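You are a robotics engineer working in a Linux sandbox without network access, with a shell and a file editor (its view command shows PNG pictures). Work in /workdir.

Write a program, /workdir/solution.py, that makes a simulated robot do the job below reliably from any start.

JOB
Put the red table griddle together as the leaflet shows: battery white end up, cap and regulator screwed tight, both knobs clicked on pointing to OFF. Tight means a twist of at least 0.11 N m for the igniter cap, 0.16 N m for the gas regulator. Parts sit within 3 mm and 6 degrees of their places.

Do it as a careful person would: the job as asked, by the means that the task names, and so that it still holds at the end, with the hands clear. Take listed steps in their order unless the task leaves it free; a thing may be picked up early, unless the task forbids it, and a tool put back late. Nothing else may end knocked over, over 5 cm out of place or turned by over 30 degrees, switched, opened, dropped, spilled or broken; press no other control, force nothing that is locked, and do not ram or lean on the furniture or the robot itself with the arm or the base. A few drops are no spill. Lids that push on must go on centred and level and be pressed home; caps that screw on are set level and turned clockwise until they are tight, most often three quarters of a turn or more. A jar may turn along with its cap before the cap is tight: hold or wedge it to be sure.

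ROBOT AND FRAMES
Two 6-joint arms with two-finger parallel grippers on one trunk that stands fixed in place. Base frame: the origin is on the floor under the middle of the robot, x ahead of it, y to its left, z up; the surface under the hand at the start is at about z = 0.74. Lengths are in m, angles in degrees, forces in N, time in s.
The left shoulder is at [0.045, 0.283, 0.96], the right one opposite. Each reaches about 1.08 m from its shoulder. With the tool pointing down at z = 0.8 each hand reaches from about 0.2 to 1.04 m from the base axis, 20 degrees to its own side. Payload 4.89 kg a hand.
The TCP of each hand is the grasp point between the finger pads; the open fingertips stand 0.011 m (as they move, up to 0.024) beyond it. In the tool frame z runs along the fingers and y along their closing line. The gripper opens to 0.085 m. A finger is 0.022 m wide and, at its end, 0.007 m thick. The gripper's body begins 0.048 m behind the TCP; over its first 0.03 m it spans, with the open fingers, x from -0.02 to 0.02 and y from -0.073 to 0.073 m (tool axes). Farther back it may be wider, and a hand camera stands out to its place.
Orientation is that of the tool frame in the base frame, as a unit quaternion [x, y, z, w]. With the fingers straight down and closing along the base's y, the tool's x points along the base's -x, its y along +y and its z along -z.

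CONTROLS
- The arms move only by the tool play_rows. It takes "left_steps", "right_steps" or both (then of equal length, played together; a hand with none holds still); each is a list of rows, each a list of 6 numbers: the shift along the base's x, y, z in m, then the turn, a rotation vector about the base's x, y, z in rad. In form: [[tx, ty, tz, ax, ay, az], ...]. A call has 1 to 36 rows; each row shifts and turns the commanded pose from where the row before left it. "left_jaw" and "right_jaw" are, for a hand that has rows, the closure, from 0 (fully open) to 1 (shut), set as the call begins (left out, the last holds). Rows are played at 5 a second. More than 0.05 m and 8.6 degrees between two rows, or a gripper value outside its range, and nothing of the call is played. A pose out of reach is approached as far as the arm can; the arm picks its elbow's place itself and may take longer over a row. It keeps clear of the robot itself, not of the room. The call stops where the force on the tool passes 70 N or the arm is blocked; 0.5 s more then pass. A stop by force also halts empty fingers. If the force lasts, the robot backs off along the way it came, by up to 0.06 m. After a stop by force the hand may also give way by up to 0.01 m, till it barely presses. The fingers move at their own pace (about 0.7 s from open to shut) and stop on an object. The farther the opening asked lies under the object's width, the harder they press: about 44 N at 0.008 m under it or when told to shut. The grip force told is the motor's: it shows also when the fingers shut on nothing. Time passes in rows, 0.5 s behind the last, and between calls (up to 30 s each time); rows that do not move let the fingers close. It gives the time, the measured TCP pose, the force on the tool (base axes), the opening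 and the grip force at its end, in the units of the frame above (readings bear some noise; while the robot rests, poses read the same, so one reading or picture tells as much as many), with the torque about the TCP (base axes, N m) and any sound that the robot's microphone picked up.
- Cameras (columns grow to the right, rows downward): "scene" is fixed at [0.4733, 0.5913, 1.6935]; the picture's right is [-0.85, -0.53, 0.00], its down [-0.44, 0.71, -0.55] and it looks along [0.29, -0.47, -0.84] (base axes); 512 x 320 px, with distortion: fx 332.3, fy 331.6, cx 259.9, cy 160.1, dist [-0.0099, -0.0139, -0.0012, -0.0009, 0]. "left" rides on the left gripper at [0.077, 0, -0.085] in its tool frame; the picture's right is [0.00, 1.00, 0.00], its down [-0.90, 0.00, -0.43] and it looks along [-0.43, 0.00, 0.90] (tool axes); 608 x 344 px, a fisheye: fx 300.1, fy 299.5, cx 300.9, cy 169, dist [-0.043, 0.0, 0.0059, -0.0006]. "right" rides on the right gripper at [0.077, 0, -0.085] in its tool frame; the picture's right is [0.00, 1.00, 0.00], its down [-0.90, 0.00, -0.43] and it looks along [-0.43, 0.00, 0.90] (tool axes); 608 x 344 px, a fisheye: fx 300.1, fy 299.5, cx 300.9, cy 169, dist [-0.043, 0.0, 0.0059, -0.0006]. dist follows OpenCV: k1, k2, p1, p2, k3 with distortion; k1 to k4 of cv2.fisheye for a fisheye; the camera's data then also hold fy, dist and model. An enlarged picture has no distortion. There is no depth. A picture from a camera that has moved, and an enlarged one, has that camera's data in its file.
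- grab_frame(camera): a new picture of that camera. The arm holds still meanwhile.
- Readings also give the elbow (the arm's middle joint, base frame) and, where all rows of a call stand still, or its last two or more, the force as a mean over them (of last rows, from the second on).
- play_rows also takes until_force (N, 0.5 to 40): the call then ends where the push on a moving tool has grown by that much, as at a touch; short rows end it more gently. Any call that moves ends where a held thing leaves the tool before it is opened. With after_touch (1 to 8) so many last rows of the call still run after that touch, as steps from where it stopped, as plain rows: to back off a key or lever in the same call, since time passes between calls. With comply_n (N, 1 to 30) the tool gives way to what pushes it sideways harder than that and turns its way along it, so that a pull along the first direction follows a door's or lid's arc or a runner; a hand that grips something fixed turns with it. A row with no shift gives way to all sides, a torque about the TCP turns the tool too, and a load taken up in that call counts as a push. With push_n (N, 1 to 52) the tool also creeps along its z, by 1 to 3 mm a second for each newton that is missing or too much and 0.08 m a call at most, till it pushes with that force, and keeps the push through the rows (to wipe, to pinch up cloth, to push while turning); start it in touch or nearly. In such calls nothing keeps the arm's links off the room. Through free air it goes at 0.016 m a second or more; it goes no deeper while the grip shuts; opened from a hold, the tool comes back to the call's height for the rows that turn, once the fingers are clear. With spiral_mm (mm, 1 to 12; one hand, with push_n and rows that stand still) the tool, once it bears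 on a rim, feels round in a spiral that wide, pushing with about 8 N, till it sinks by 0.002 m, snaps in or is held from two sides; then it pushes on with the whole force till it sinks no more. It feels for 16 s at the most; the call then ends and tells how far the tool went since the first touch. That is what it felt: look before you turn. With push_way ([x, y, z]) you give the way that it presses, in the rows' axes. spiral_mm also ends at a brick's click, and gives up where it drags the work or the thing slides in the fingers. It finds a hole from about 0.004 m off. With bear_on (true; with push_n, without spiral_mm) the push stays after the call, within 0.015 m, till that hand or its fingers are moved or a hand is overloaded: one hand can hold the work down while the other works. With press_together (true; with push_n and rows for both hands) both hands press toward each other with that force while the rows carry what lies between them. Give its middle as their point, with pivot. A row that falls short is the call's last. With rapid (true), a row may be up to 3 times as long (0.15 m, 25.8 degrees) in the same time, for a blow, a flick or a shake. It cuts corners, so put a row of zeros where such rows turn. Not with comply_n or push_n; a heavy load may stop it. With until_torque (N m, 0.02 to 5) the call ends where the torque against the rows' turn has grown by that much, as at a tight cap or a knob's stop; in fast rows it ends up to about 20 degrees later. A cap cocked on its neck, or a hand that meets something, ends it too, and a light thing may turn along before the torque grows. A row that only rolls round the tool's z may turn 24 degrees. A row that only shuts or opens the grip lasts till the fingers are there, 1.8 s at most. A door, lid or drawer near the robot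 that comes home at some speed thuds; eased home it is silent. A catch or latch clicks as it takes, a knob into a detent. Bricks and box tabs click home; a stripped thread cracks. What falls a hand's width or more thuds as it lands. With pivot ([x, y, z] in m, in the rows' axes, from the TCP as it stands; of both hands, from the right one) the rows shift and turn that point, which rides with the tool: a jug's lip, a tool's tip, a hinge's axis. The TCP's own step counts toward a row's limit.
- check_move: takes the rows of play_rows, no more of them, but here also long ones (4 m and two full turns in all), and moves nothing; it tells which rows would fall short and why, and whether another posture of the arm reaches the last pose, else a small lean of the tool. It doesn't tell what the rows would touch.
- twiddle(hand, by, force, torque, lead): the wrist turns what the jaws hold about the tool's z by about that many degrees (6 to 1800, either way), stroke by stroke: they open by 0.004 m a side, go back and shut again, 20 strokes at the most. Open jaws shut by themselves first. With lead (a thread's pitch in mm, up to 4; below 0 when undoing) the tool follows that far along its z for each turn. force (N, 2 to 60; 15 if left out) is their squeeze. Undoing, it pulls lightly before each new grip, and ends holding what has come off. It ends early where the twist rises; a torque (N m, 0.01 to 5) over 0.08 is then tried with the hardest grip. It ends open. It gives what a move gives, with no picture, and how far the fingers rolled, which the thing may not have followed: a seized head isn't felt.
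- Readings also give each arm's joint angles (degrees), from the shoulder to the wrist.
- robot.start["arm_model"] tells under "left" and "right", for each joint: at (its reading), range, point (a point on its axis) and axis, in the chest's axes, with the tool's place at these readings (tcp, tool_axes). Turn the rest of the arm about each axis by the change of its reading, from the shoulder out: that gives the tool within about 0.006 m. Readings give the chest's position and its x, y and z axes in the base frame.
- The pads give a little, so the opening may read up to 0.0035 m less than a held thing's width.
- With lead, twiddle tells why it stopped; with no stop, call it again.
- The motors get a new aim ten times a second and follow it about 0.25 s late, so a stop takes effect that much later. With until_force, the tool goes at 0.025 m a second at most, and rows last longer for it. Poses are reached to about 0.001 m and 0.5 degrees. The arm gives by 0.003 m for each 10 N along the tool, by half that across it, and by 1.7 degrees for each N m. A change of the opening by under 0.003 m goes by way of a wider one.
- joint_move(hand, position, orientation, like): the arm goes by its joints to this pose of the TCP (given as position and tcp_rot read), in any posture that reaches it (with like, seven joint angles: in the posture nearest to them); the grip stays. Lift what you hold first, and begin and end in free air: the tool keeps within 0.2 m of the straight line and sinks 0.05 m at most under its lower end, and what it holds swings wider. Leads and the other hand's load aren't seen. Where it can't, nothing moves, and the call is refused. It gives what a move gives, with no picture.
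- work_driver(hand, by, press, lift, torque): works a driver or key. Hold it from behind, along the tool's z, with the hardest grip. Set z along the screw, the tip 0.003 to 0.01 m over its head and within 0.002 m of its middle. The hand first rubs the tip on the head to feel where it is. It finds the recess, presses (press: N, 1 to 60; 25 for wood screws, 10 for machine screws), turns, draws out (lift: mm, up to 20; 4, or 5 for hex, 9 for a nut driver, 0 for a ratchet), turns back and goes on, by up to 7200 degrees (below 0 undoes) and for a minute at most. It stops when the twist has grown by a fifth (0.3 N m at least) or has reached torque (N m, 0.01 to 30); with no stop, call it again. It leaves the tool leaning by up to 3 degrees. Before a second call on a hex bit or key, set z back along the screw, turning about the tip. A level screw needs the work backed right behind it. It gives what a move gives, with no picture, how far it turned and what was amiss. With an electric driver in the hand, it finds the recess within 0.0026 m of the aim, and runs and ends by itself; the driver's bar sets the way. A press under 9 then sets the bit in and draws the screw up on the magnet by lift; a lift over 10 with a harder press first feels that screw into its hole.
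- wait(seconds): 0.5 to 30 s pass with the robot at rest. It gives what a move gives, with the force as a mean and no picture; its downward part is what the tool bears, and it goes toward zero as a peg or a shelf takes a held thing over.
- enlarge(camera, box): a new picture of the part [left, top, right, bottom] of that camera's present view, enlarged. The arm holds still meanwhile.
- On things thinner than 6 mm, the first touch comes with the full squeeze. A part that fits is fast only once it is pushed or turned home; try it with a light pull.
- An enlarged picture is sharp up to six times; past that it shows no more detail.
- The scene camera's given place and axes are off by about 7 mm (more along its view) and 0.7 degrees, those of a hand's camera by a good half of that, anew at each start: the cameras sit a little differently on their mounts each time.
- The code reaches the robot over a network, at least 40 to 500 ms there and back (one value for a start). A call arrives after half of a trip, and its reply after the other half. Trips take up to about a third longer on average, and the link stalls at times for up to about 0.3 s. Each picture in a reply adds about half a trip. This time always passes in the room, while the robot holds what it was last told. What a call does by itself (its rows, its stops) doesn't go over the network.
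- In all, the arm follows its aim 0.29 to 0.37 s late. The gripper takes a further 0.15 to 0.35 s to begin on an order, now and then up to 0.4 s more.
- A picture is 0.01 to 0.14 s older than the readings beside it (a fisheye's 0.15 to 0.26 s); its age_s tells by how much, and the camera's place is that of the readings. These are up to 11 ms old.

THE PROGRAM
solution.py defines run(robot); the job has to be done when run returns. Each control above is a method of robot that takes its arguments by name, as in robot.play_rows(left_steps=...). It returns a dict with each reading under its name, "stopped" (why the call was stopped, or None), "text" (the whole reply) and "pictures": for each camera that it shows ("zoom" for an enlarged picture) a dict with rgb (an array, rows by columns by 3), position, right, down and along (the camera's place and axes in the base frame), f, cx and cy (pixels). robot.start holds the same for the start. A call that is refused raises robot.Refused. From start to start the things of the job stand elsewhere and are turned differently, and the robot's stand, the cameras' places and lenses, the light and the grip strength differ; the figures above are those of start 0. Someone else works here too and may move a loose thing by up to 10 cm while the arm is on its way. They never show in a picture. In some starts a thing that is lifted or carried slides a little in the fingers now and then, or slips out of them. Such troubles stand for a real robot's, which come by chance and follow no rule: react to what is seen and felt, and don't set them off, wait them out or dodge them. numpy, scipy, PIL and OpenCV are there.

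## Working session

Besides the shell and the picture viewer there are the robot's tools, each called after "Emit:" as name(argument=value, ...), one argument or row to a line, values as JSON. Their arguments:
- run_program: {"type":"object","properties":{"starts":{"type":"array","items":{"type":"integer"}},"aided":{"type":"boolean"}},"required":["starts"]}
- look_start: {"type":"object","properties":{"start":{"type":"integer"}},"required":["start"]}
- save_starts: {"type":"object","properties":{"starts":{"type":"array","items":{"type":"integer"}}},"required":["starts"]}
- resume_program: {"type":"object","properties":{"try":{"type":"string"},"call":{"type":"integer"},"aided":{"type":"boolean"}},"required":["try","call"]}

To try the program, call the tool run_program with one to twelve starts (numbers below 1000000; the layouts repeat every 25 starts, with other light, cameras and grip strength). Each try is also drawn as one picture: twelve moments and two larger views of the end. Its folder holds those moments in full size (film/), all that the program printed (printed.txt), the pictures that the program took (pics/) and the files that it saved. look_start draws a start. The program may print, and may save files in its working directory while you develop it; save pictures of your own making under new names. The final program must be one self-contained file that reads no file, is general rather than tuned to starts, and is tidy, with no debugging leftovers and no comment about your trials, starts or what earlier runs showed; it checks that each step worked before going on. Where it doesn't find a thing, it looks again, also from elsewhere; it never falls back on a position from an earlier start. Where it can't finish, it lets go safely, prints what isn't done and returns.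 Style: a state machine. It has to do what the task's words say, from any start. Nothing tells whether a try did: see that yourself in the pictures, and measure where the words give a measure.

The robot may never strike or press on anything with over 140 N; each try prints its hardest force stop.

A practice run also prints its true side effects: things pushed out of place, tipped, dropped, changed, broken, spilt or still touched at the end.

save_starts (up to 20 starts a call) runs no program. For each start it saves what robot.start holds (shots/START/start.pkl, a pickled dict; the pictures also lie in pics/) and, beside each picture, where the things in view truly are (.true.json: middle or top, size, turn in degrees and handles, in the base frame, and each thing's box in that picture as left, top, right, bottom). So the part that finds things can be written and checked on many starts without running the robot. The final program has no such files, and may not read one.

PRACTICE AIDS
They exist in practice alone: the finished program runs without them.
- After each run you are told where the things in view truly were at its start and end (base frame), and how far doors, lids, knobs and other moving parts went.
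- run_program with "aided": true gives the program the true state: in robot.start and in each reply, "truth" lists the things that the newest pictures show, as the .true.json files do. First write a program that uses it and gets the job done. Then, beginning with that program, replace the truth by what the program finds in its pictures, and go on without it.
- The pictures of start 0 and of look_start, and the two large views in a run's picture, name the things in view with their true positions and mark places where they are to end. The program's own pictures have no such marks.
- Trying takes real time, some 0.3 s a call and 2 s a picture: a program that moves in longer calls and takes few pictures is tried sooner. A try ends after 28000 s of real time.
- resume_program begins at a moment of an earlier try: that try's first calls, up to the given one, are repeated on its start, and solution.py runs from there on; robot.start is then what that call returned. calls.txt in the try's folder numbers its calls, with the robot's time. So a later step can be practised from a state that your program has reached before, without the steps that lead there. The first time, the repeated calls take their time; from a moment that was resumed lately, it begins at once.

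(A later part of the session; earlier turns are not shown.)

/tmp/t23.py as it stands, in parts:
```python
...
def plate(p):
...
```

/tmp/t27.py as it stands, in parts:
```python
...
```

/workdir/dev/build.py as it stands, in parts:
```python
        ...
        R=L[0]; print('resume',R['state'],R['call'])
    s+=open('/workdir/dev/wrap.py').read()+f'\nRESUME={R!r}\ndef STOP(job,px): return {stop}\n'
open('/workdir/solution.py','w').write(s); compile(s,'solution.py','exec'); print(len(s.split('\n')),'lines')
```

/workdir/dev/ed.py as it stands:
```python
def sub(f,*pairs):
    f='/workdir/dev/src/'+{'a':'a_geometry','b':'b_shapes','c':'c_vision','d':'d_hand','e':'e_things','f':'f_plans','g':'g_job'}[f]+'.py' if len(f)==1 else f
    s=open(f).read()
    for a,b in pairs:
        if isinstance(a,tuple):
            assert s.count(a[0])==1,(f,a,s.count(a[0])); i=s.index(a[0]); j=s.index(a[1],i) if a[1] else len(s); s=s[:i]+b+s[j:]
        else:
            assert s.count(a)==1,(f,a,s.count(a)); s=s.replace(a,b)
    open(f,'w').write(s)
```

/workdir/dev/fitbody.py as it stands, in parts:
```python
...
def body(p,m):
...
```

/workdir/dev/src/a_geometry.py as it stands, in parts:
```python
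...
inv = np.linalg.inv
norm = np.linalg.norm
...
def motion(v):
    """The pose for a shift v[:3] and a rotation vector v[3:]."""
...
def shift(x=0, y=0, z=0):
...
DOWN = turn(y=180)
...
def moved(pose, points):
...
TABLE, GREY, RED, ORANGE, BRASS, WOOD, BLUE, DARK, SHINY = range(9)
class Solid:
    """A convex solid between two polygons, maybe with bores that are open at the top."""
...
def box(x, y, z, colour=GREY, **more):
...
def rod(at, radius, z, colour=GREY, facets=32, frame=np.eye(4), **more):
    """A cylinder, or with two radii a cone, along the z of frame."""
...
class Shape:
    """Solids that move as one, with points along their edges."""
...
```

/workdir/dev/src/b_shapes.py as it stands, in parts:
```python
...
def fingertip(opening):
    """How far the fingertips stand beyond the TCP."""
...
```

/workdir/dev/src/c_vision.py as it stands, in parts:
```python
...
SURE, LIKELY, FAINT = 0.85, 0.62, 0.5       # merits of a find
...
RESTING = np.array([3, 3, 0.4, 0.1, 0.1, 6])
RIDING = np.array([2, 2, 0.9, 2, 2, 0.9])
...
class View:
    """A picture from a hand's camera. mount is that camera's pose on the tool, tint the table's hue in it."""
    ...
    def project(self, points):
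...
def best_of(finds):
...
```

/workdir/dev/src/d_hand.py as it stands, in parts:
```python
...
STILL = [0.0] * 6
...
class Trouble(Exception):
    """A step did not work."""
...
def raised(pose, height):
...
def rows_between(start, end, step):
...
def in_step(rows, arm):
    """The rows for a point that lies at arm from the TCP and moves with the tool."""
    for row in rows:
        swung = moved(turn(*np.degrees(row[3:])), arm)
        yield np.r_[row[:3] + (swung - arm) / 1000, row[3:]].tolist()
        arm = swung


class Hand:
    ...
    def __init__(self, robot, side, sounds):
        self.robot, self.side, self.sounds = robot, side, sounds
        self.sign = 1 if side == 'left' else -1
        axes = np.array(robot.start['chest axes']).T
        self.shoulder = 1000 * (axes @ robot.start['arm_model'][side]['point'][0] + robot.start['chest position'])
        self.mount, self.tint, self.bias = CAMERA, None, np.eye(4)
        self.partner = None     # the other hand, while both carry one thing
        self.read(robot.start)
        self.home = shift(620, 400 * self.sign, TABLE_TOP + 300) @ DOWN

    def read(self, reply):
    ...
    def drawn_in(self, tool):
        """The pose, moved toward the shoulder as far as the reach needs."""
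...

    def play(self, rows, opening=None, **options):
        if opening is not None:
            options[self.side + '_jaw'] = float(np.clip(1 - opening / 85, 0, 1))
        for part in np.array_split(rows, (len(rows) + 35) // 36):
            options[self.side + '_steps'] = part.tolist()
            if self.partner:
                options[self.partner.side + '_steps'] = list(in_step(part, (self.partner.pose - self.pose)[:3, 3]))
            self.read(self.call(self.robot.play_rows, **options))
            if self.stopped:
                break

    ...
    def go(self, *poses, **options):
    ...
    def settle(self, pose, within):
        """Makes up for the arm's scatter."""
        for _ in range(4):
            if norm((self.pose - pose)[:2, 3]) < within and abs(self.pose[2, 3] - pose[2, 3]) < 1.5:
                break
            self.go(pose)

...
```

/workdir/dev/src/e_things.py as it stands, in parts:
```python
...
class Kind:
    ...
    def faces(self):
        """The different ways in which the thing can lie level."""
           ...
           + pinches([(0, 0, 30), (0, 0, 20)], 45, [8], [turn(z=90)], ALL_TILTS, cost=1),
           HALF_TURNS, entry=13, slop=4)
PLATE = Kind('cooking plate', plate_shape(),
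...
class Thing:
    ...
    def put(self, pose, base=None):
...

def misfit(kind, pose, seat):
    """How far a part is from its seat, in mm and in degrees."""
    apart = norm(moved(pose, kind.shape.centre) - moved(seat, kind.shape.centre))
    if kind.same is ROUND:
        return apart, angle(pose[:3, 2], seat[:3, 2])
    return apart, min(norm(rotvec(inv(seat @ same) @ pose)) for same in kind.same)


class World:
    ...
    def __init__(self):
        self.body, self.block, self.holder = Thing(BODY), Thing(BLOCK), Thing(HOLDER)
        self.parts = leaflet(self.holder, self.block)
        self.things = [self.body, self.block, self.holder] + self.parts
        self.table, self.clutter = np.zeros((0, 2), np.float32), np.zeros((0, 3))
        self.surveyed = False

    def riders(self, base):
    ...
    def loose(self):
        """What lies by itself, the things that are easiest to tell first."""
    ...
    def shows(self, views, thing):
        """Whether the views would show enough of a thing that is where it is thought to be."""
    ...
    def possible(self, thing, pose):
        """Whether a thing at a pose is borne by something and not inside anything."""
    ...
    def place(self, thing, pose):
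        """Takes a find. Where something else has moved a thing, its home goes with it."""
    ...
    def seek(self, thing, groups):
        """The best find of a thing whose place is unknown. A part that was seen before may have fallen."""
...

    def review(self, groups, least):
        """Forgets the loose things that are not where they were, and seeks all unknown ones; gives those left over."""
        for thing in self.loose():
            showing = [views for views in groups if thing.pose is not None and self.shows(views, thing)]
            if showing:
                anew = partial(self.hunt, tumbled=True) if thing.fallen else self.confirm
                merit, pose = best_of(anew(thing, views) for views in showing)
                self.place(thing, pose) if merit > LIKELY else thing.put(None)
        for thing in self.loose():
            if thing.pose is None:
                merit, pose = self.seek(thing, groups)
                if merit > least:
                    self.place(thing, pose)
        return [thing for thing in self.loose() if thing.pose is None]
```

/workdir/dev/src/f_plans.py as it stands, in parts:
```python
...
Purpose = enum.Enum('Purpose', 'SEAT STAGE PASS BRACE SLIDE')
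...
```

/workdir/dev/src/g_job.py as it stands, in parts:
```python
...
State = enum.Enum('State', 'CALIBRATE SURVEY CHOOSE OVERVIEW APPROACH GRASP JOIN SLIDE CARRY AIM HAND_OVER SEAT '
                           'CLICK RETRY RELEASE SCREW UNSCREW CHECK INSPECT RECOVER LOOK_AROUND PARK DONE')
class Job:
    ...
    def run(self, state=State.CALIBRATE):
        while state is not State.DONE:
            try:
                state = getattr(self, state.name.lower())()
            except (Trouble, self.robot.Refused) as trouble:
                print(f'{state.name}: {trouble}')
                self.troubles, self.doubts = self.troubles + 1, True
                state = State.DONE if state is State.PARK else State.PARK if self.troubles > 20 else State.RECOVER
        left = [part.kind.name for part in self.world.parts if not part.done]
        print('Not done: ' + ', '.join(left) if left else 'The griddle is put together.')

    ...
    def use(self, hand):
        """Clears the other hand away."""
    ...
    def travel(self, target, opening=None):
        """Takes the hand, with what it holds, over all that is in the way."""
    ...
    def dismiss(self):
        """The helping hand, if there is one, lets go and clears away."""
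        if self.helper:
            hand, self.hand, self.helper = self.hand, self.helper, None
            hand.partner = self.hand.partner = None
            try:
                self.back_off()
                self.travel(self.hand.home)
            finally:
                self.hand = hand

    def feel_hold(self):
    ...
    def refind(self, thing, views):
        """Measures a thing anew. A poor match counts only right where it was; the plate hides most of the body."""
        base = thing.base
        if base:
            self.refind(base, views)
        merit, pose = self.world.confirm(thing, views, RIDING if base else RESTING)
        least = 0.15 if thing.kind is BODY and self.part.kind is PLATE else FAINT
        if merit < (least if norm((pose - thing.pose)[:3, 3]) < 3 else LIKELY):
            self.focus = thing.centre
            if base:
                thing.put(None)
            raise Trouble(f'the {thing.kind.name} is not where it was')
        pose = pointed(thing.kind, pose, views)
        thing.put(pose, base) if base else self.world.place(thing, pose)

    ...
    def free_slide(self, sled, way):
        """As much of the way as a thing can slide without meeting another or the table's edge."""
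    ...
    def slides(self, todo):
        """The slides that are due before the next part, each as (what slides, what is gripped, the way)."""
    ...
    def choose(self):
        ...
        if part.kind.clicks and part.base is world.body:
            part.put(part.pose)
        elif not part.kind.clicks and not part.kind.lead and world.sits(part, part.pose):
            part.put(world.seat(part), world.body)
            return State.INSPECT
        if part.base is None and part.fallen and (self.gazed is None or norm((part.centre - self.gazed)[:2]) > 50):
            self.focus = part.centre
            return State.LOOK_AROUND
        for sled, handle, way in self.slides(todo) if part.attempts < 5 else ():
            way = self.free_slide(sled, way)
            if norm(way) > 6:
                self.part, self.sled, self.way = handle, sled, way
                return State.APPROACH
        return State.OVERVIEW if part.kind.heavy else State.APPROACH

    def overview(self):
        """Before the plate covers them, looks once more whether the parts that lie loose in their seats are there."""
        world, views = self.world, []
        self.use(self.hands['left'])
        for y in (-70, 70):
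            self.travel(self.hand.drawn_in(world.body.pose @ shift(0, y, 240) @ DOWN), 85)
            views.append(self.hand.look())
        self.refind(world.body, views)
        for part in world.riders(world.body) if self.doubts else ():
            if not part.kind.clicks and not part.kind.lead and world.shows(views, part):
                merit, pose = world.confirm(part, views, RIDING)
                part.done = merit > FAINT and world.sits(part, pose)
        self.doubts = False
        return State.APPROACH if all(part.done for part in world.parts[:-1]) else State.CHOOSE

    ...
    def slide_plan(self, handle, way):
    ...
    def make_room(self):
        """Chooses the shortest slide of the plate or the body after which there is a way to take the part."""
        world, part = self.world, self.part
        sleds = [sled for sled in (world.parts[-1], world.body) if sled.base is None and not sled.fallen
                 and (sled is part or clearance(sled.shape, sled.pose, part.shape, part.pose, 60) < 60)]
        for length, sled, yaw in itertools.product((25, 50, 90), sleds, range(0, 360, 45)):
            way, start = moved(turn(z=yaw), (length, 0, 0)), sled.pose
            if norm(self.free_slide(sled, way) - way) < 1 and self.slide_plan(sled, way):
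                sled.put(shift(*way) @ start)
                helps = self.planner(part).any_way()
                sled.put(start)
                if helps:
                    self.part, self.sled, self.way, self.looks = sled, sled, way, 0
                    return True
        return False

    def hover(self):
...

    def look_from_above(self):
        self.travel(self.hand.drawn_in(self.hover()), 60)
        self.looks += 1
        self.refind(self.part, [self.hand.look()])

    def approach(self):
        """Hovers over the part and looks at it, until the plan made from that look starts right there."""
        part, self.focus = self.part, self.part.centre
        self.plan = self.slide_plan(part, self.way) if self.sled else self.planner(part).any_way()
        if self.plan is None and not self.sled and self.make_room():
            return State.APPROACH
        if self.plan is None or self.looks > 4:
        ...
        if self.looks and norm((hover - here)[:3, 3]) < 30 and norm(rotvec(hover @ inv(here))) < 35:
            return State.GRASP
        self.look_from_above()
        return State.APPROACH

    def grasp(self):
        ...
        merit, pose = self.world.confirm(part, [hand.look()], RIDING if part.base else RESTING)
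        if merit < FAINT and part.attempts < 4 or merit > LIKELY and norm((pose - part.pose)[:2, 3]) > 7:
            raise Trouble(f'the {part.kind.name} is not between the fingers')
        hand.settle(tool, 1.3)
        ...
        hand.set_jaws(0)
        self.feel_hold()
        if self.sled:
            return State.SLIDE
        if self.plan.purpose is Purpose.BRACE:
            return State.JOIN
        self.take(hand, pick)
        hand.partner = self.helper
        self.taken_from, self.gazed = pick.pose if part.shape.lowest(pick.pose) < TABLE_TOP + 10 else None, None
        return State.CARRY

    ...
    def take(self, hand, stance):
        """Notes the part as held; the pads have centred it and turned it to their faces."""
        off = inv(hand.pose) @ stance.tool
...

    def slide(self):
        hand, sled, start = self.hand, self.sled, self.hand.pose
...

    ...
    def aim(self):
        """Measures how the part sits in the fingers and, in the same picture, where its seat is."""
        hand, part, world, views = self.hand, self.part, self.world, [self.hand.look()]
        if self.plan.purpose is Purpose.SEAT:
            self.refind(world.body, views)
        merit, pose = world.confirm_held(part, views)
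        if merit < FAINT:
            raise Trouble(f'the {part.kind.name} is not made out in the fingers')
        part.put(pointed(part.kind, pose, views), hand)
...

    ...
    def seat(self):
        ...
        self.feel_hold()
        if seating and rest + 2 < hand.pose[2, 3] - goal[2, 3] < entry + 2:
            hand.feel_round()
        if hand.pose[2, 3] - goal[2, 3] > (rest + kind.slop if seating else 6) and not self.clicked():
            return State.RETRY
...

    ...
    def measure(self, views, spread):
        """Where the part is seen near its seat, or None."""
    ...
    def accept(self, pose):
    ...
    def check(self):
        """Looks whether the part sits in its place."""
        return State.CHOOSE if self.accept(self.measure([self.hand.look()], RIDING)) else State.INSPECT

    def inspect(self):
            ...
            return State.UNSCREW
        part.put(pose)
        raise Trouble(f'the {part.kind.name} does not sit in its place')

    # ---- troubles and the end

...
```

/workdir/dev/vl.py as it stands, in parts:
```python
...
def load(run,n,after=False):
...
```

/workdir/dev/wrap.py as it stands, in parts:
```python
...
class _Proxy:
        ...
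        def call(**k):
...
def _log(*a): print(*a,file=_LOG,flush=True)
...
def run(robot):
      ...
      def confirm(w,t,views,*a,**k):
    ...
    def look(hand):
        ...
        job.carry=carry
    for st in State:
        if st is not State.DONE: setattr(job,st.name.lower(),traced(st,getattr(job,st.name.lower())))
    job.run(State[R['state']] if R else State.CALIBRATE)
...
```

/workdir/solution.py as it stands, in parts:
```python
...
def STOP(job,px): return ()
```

View /workdir/pics/v.png

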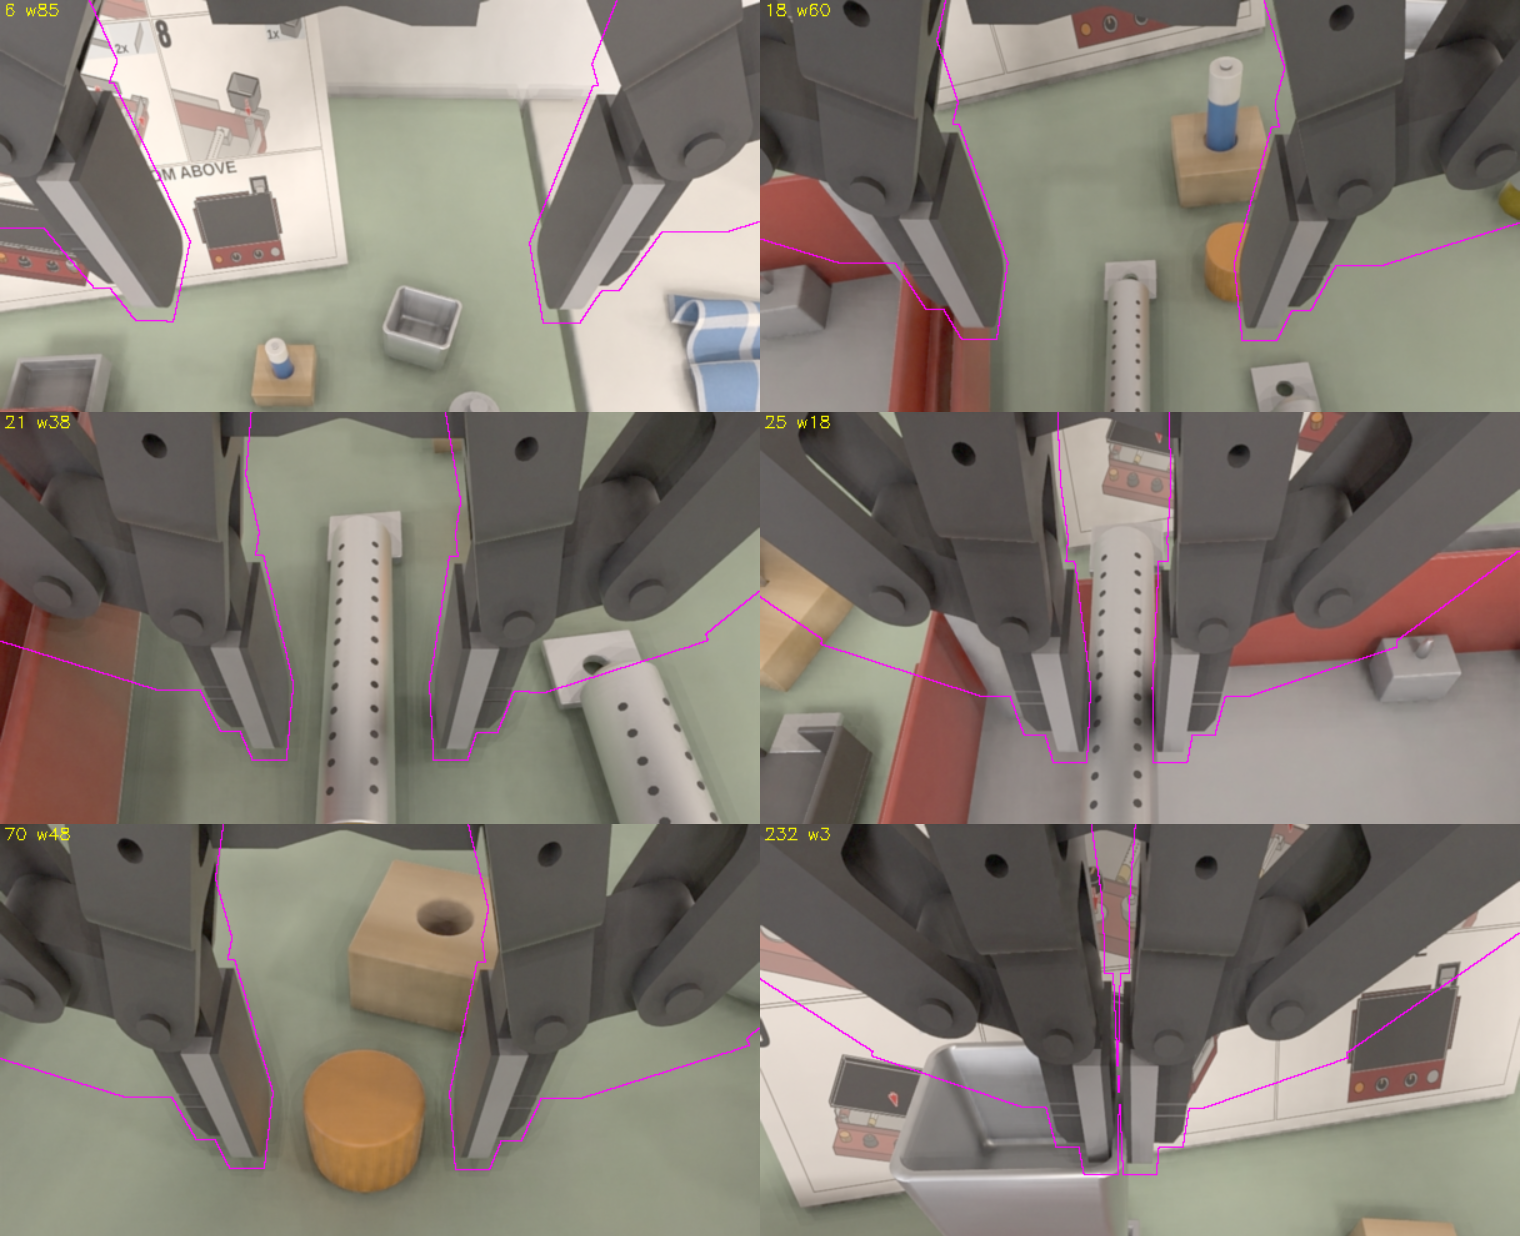

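```bash
cd /workdir/dev; export OMP_NUM_THREADS=1; python - <<'E'
from ed import sub
sub('b',(("@lru_cache(maxsize=32)",None),'''@lru_cache(maxsize=32)
def hand_shape(opening, whole=True):
    """The room that the hand takes with its camera, or only what that camera sees of it."""
    tip, half, solids = fingertip(opening), opening / 2, []
    for side in (1, -1):
        links = (7, 61 + half / 6, tip - 92), (half + 2, half + 32, tip - 49), (half + 2, half + 14, tip - 38)
        rings = [box((-deep, deep), (side * inner, side * outer), (z, z)).low
                 for (inner, outer, z), deep in zip(links, [19.5] * 3 if whole else (19.5, 13.5, 11))]
        solids += [
            box((-11, 11), (side * half, side * (half + 7)), (tip - 38, tip)),
            box((-8, 8), (side * (half + 7), side * (half + 13)), (tip - 38, tip - 8)),
            Solid(rings[0], rings[1], DARK), Solid(rings[1], rings[2], DARK)]
    if whole:
        return Shape(solids + [rod((0, 0), 42, (-200, -64), facets=8), box((30, 100), (-22, 22), (-125, -78))], 4)
    return Shape(solids + [box((-20, 20), (-30, 30), (-100, -64), DARK)], 4)
'''))
E
python /tmp/t27.py; python /tmp/t26.py; cp /workdir/pics/v.png /workdir/pics/v2.png; python /tmp/t27.py
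```

```text
023_start4 232 0.79 [ 1.46 -0.08  1.26 -0.11 -2.29 -0.28] free [ 1.41 -0.18  1.41 -0.29 -2.36 -0.53] 0.79 truth-prior [ 0.3 -0.9  1.5] 3 2.8
023_start5 287 0.70 [ 1.35 -0.05  1.1   0.06 -2.43 -0.01] free [ 1.39 -0.05  1.1   0.12 -2.54  0.05] 0.73 truth-prior [-1.1 -0.5  1.5] 2 2.6
023_start5 297 0.82 [-4.31 -0.17  3.6   0.09  4.77  0.3 ] free [-4.53 -0.19  3.67  0.27  4.87  0.3 ] 0.94 truth-prior [-3.9 -0.7  3.9] 4 2.9
023_start6 312 0.84 [ 0.34 -0.18  1.16 -0.28 -0.41 -0.12] free [ 0.2  -0.29  1.29 -0.38 -0.39 -0.31] 0.87 truth-prior [-0.6  0.1  0.9] 2 2.5
023_start7 310 0.82 [-0.87  0.01  1.29  0.26 -0.02  0.04] free [-1.24 -0.06  1.56  0.53 -0.04 -0.07] 0.91 truth-prior [-1.7  0.5  1.3] 2 2.7
024_start4 282 0.79 [ 1.16 -0.09  0.98 -0.17 -1.86 -0.19] free [ 1.14 -0.17  1.08 -0.32 -1.93 -0.37] 0.81 truth-prior [-0.3  0.1  1.6] 2 2.8
```

View /workdir/pics/v.png

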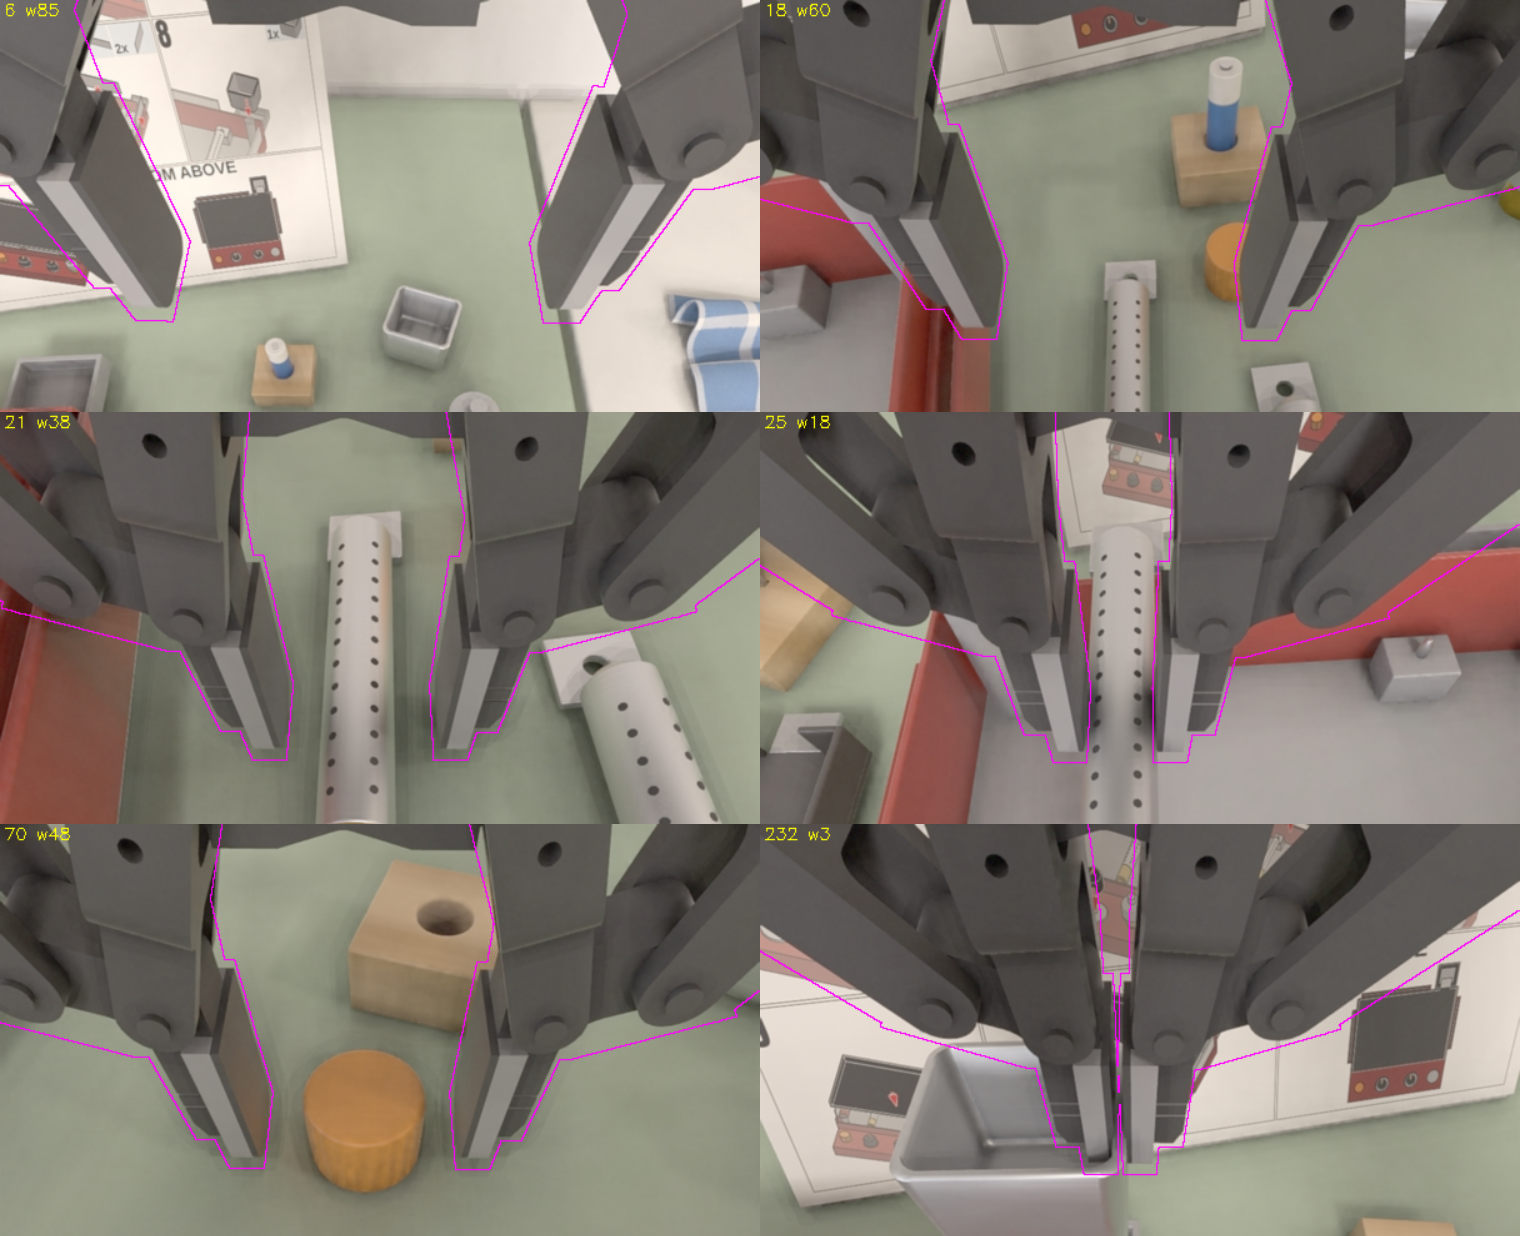

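```bash
cd /workdir/dev; export OMP_NUM_THREADS=1; python - <<'E'
from lib import *
l=pickle.load(open('/workdir/runs/023_start4/look021.pkl','rb')); pic=dict(l['pic']); pic['rgb']=cv2.imdecode(pic['rgb'],1); v=View(pic,l['job']['hands']['right']['mount'])
for p in((20,0,-64),(30,0,-62),(30,0,-64),(25,0,-60),(33,0,-64),(30,0,-60)): print(p,608-v.project(moved(v.tool,p))[1])
from ed import sub
sub('d',
("        self.partner = None     # the other hand, while both carry one thing\n",
 "        self.partner = self.span = None     # the other hand and its pose on this one, while both carry one thing\n"),
(("    def play(self","    def go("),'''    def pair(self, partner):
        self.partner, self.span = partner, partner and inv(self.pose) @ partner.pose

    def play(self, rows, opening=None, catch_up=STILL, **options):
        """Plays rows. A partner keeps in step, and adds catch_up to each of its own."""
        if opening is not None:
            options[self.side + '_jaw'] = float(np.clip(1 - opening / 85, 0, 1))
        for part in np.array_split(rows, (len(rows) + 35) // 36):
            options[self.side + '_steps'] = part.tolist()
            if self.partner:
                alongside = in_step(part, (self.partner.pose - self.pose)[:3, 3])
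                options[self.partner.side + '_steps'] = np.add(list(alongside), catch_up).tolist()
            self.read(self.call(self.robot.play_rows, **options))
            if self.stopped:
                break

    def move(self, *poses, step=45.0, **options):
        """Goes through the poses, halting at each; tells whether it got to the end."""
        rows = []
        for start, end in zip((self.pose,) + poses, poses):
            rows += [STILL] * bool(rows) + rows_between(start, end, step)
        self.play(rows, catch_up=np.r_[self.ways_left(self.pose)[-1] / 1000 / len(rows), 0, 0, 0], **options)
        return not self.stopped

    def ways_left(self, pose):
        """The shifts that this hand and its partner lack, for this one to be at a pose."""
        ways = [pose - self.pose] + ([pose @ self.span - self.partner.pose] if self.partner else [])
        return np.array(ways)[:, :3, 3]

    def height_over(self, pose):
        return -self.ways_left(pose)[:, 2].min()

'''),
("            if norm((self.pose - pose)[:2, 3]) < within and abs(self.pose[2, 3] - pose[2, 3]) < 1.5:\n",
 "            ways = self.ways_left(pose)\n            if norm(ways[:, :2], axis=1).max() < within and np.abs(ways[:, 2]).max() < 1.5:\n"),
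("        yield np.r_[row[:3] + (swung - arm) / 1000, row[3:]].tolist()","        yield np.r_[row[:3] + (swung - arm) / 1000, row[3:]]"))
sub('e',("HALF_TURNS, entry=13, slop=4)","HALF_TURNS, entry=13, slop=2.5)"),
(("    def review(self",None),'''    def review(self, groups, least):
        """Forgets the loose things that are not where they were, and seeks all unknown ones; gives those still needed."""
        for thing in self.loose():
            showing = [views for views in groups if thing.pose is not None and self.shows(views, thing)]
            if showing:
                anew = partial(self.hunt, tumbled=True) if thing.fallen else self.confirm
                merit, pose = best_of(anew(thing, views) for views in showing)
                if merit > LIKELY or not thing.fallen and credible(merit, pose, thing.pose):
                    self.place(thing, pose)
                elif thing is not self.body or self.plate.pose is not None:     # a lost plate may lie on the body
                    thing.put(None)
        for thing in self.loose():
            if thing.pose is None:
                merit, pose = self.seek(thing, groups)
                if merit > least:
                    self.place(thing, pose)
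        return [thing for thing in self.loose()
                if thing.pose is None and (thing not in (self.block, self.holder) or self.riders(thing))]
'''),
("        self.things = [self.body, self.block, self.holder] + self.parts\n","        self.plate, self.things = self.parts[-1], [self.body, self.block, self.holder] + self.parts\n"),
("def misfit(kind, pose, seat):",'''def credible(merit, pose, expected):
    """A poor match counts only right where the thing was expected."""
    return merit > (FAINT if norm((pose - expected)[:3, 3]) < 3 else LIKELY)


def misfit(kind, pose, seat):'''))
sub('g',
("            except (Trouble, self.robot.Refused) as trouble:","            except Exception as trouble:    # whatever it was, the hands let go safely and look anew"),
("            hand.partner = self.hand.partner = None\n","            hand.partner = self.hand.partner = None\n"),
(('''        """Measures a thing anew. A poor''',"            self.focus = thing.centre"),'''        """Measures a thing anew, after the one that it rides on."""
        base = thing.base
        if base:
            self.refind(base, views)
        merit, pose = self.world.confirm(thing, views, RIDING if base else RESTING)
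        if not credible(merit, pose, thing.pose):
'''),
(("        for sled, handle, way in self.slides(todo)","        for part in world.riders(world.body) if"),'''        for sled, handle, whole in self.slides(todo) if part.attempts < 5 else ():
            for way in np.outer((1, 0.75, 0.5), self.free_slide(sled, whole)):
                if norm(way) > 6 and self.slide_plan(handle, way):
                    self.part, self.sled, self.way = handle, sled, way
                    return State.APPROACH
        return State.OVERVIEW if part.kind.heavy else State.APPROACH

    def body_views(self, ahead):
        """The left hand's views from high over the body, so far ahead of its middle."""
        self.use(self.hands['left'])
        views = []
        for y in (-70, 70):
            self.travel(self.hand.drawn_in(self.world.body.pose @ shift(ahead, y, 240) @ DOWN), 85)
            views.append(self.hand.look())
        return views

    def overview(self):
        """Before the plate covers them, measures the body and looks whether the parts that lie loose in it are there."""
        world, views = self.world, self.body_views(0)
        self.refind(world.body, views)
'''),
("(world.parts[-1], world.body)","(world.plate, world.body)"),
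(("    def look_from_above","    def approach"),'''    def look_from_above(self, *heights):
        views = []
        for height in heights:
            self.travel(self.hand.drawn_in(raised(self.hover(), height)), 60)
            views.append(self.hand.look())
        self.looks += 1
        self.refind(self.part, views)

'''),
("            return State.GRASP\n        self.look_from_above()","            return State.GRASP\n        self.look_from_above(0)"),
("        self.look_from_above()\n        self.plan.pick.pose","        self.look_from_above(110, 0)\n        self.plan.pick.pose"),
("        if merit < FAINT and part.attempts < 4 or merit > LIKELY and norm((pose - part.pose)[:2, 3]) > 7:\n",
 "        unseen = merit < (FAINT / 2 if self.sled else FAINT) and part.attempts < 4\n        if unseen or merit > LIKELY and norm((pose - part.pose)[:2, 3]) > 7:\n"),
("        self.take(hand, pick)\n        hand.partner = self.helper\n","        self.take(hand, pick)\n        hand.pair(self.helper)\n"),
(('''        """Notes the part as held; the pads''',"    def slide("),'''        """Notes the part as held. The pads have centred it and, unless the other hand has it too, turned it to their faces."""
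        off = inv(hand.pose) @ stance.tool
        if self.helper:
            self.part.put(shift(*-off[1, 3] * hand.pose[:3, 1]) @ stance.pose, hand)
        else:
            self.part.put(hand.pose @ shift(off[0, 3], 0, off[2, 3]) @ inv(stance.hold.tool), hand)

'''),
("        self.feel_hold()\n        return State.AIM\n\n    def aim","        self.feel_hold()\n        return State.AIM\n\n    def aim"),
('''        hand, part, world, views = self.hand, self.part, self.world, [self.hand.look()]
        if self.plan.purpose is Purpose.SEAT:
''','''        hand, part, world, views = self.hand, self.part, self.world, [self.hand.look()]
        if self.helper:     # the plate hides its seat, so the pictures only correct the hands' readings
            self.helper.look()
            return State.SEAT
        if self.plan.purpose is Purpose.SEAT:
'''),
("        if seating and rest + 2 < hand.pose[2, 3] - goal[2, 3] < entry + 2:","        if seating and rest + 2 < hand.height_over(goal) < entry + 2:"),
("        if hand.pose[2, 3] - goal[2, 3] > (rest + kind.slop","        if hand.height_over(goal) > (rest + kind.slop"),
('''        return State.CHOOSE if self.accept(self.measure([self.hand.look()], RIDING)) else State.INSPECT''',
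'''        views = self.body_views(-70) if self.part.kind.heavy else [self.hand.look()]
        return State.CHOOSE if self.accept(self.measure(views, RIDING)) else State.INSPECT'''),
("        part.put(pose)\n        raise Trouble(f'the {part.kind.name} does not sit in its place')",
 "        part.put(pose)\n        if pose is not None and self.world.possible(part, pose):\n            return State.CHOOSE\n        raise Trouble(f'the {part.kind.name} does not sit in its place')"))
E
grep -n "partner" wrap.py | cut -c1-200; python lg.py 023_start5 | grep -n "cooking plate" | head -5;  python lg.py 023_start7 | grep "cooking plate" | head -5; python lg.py 023_start6 | grep "cooking plate" | head -3
```

```text
(20, 0, -64) -82.83724112970731
(30, 0, -62) -5.0079409012219
(30, 0, -64) -30.474538446381302
(25, 0, -60) -9.647957715983011
(33, 0, -64) -12.222311354876865
(30, 0, -60) 18.12401717041189
35:        hands={h:{k:v for k,v in vars(x).items() if k not in('robot','sounds','partner')} for h,x in H.items()},helper=job.helper and job.helper.side,partner=bool(job.hand.partner),hand=job.hand.si
45:    job.helper=H.get(d.get('helper')); job.hand.partner=job.helper if d.get('partner') else None
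18: hunt cooking plate m=0.85 at [740. 437. 759.] up [0 0 1.] 7.2s
19: hunt cooking plate m=0.44 at [1138. -50. 759.] up [0. 0 1.] 3.4s
53: confirm cooking plate m=0.84 d=[0.3 0.4 -0.4 0 0 0.1] at [729. 438. 740.] 1.7s
80: confirm cooking plate m=0.87 d=[0. -0.2 -0.4 0 0 0.1] at [729. 438. 739.] 1.1s
81: confirm cooking plate m=0.48 d=[0.2 -0.9 0 0 0. -0.2] at [730. 437. 740.] 2.2s
 hunt cooking plate m=0.86 at [728. 441. 759.] up [0 0 1.] 7.4s
 hunt cooking plate m=0.40 at [1089. -16. 759.] up [0 0 1.] 3.4s
APPROACH #317 cooking plate
 confirm cooking plate m=0.75 d=[0. 1.7 0 0 0. -0.] at [717. 443. 740.] 0.7s
APPROACH #320 cooking plate
 hunt cooking plate m=0.95 at [749. 431. 759.] up [0 0 1.] 7.2s
 hunt cooking plate m=0.40 at [1125. 30. 759.] up [0 0 1.] 3.4s
 confirm cooking plate m=0.82 d=[-0.2 -0.1 0.1 0 0 0.1] at [738. 430. 740.] 1.2s
```

```bash
cd /workdir/dev; export OMP_NUM_THREADS=1; python - <<'E'
from ed import sub
sub('b',("box((-20, 20), (-30, 30), (-100, -64), DARK)","box((-20, 30), (-30, 30), (-100, -59.3), DARK)"))
sub('/workdir/dev/wrap.py',("    for st in State:\n        if st is not State.DONE: setattr",'''    only=[x for x in STOP(job,px) if isinstance(x,tuple) and x[0]=='ONLY']
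    if only:
        for i,p in enumerate(W.parts): p.done=i not in only[0][1:]
    if 'SKEW' in STOP(job,px):
        # practice only: aim the plate a little wrong, to exercise the feeling round
        aim0=job.aim; rng2=np.random.default_rng(int(abs(px.start['right_position'][0])*1e4))
        def aim():
            if job.helper and job.tries==0 and rng2.random()<.5:
                e=rng2.normal(0,1,3)*[1.2,1.2,.4]; _log('SKEW',e.round(2)); job.part.local=job.part.local@motion([e[0],e[1],0,0,0,e[2]])
            return aim0()
        job.aim=aim
    for st in State:
        if st is not State.DONE: setattr'''))
E
python build.py dev "list(State.__members__) if job.troubles>2 else (('ONLY',10,11),'SKEW')"
```

```text
2156 lines
```

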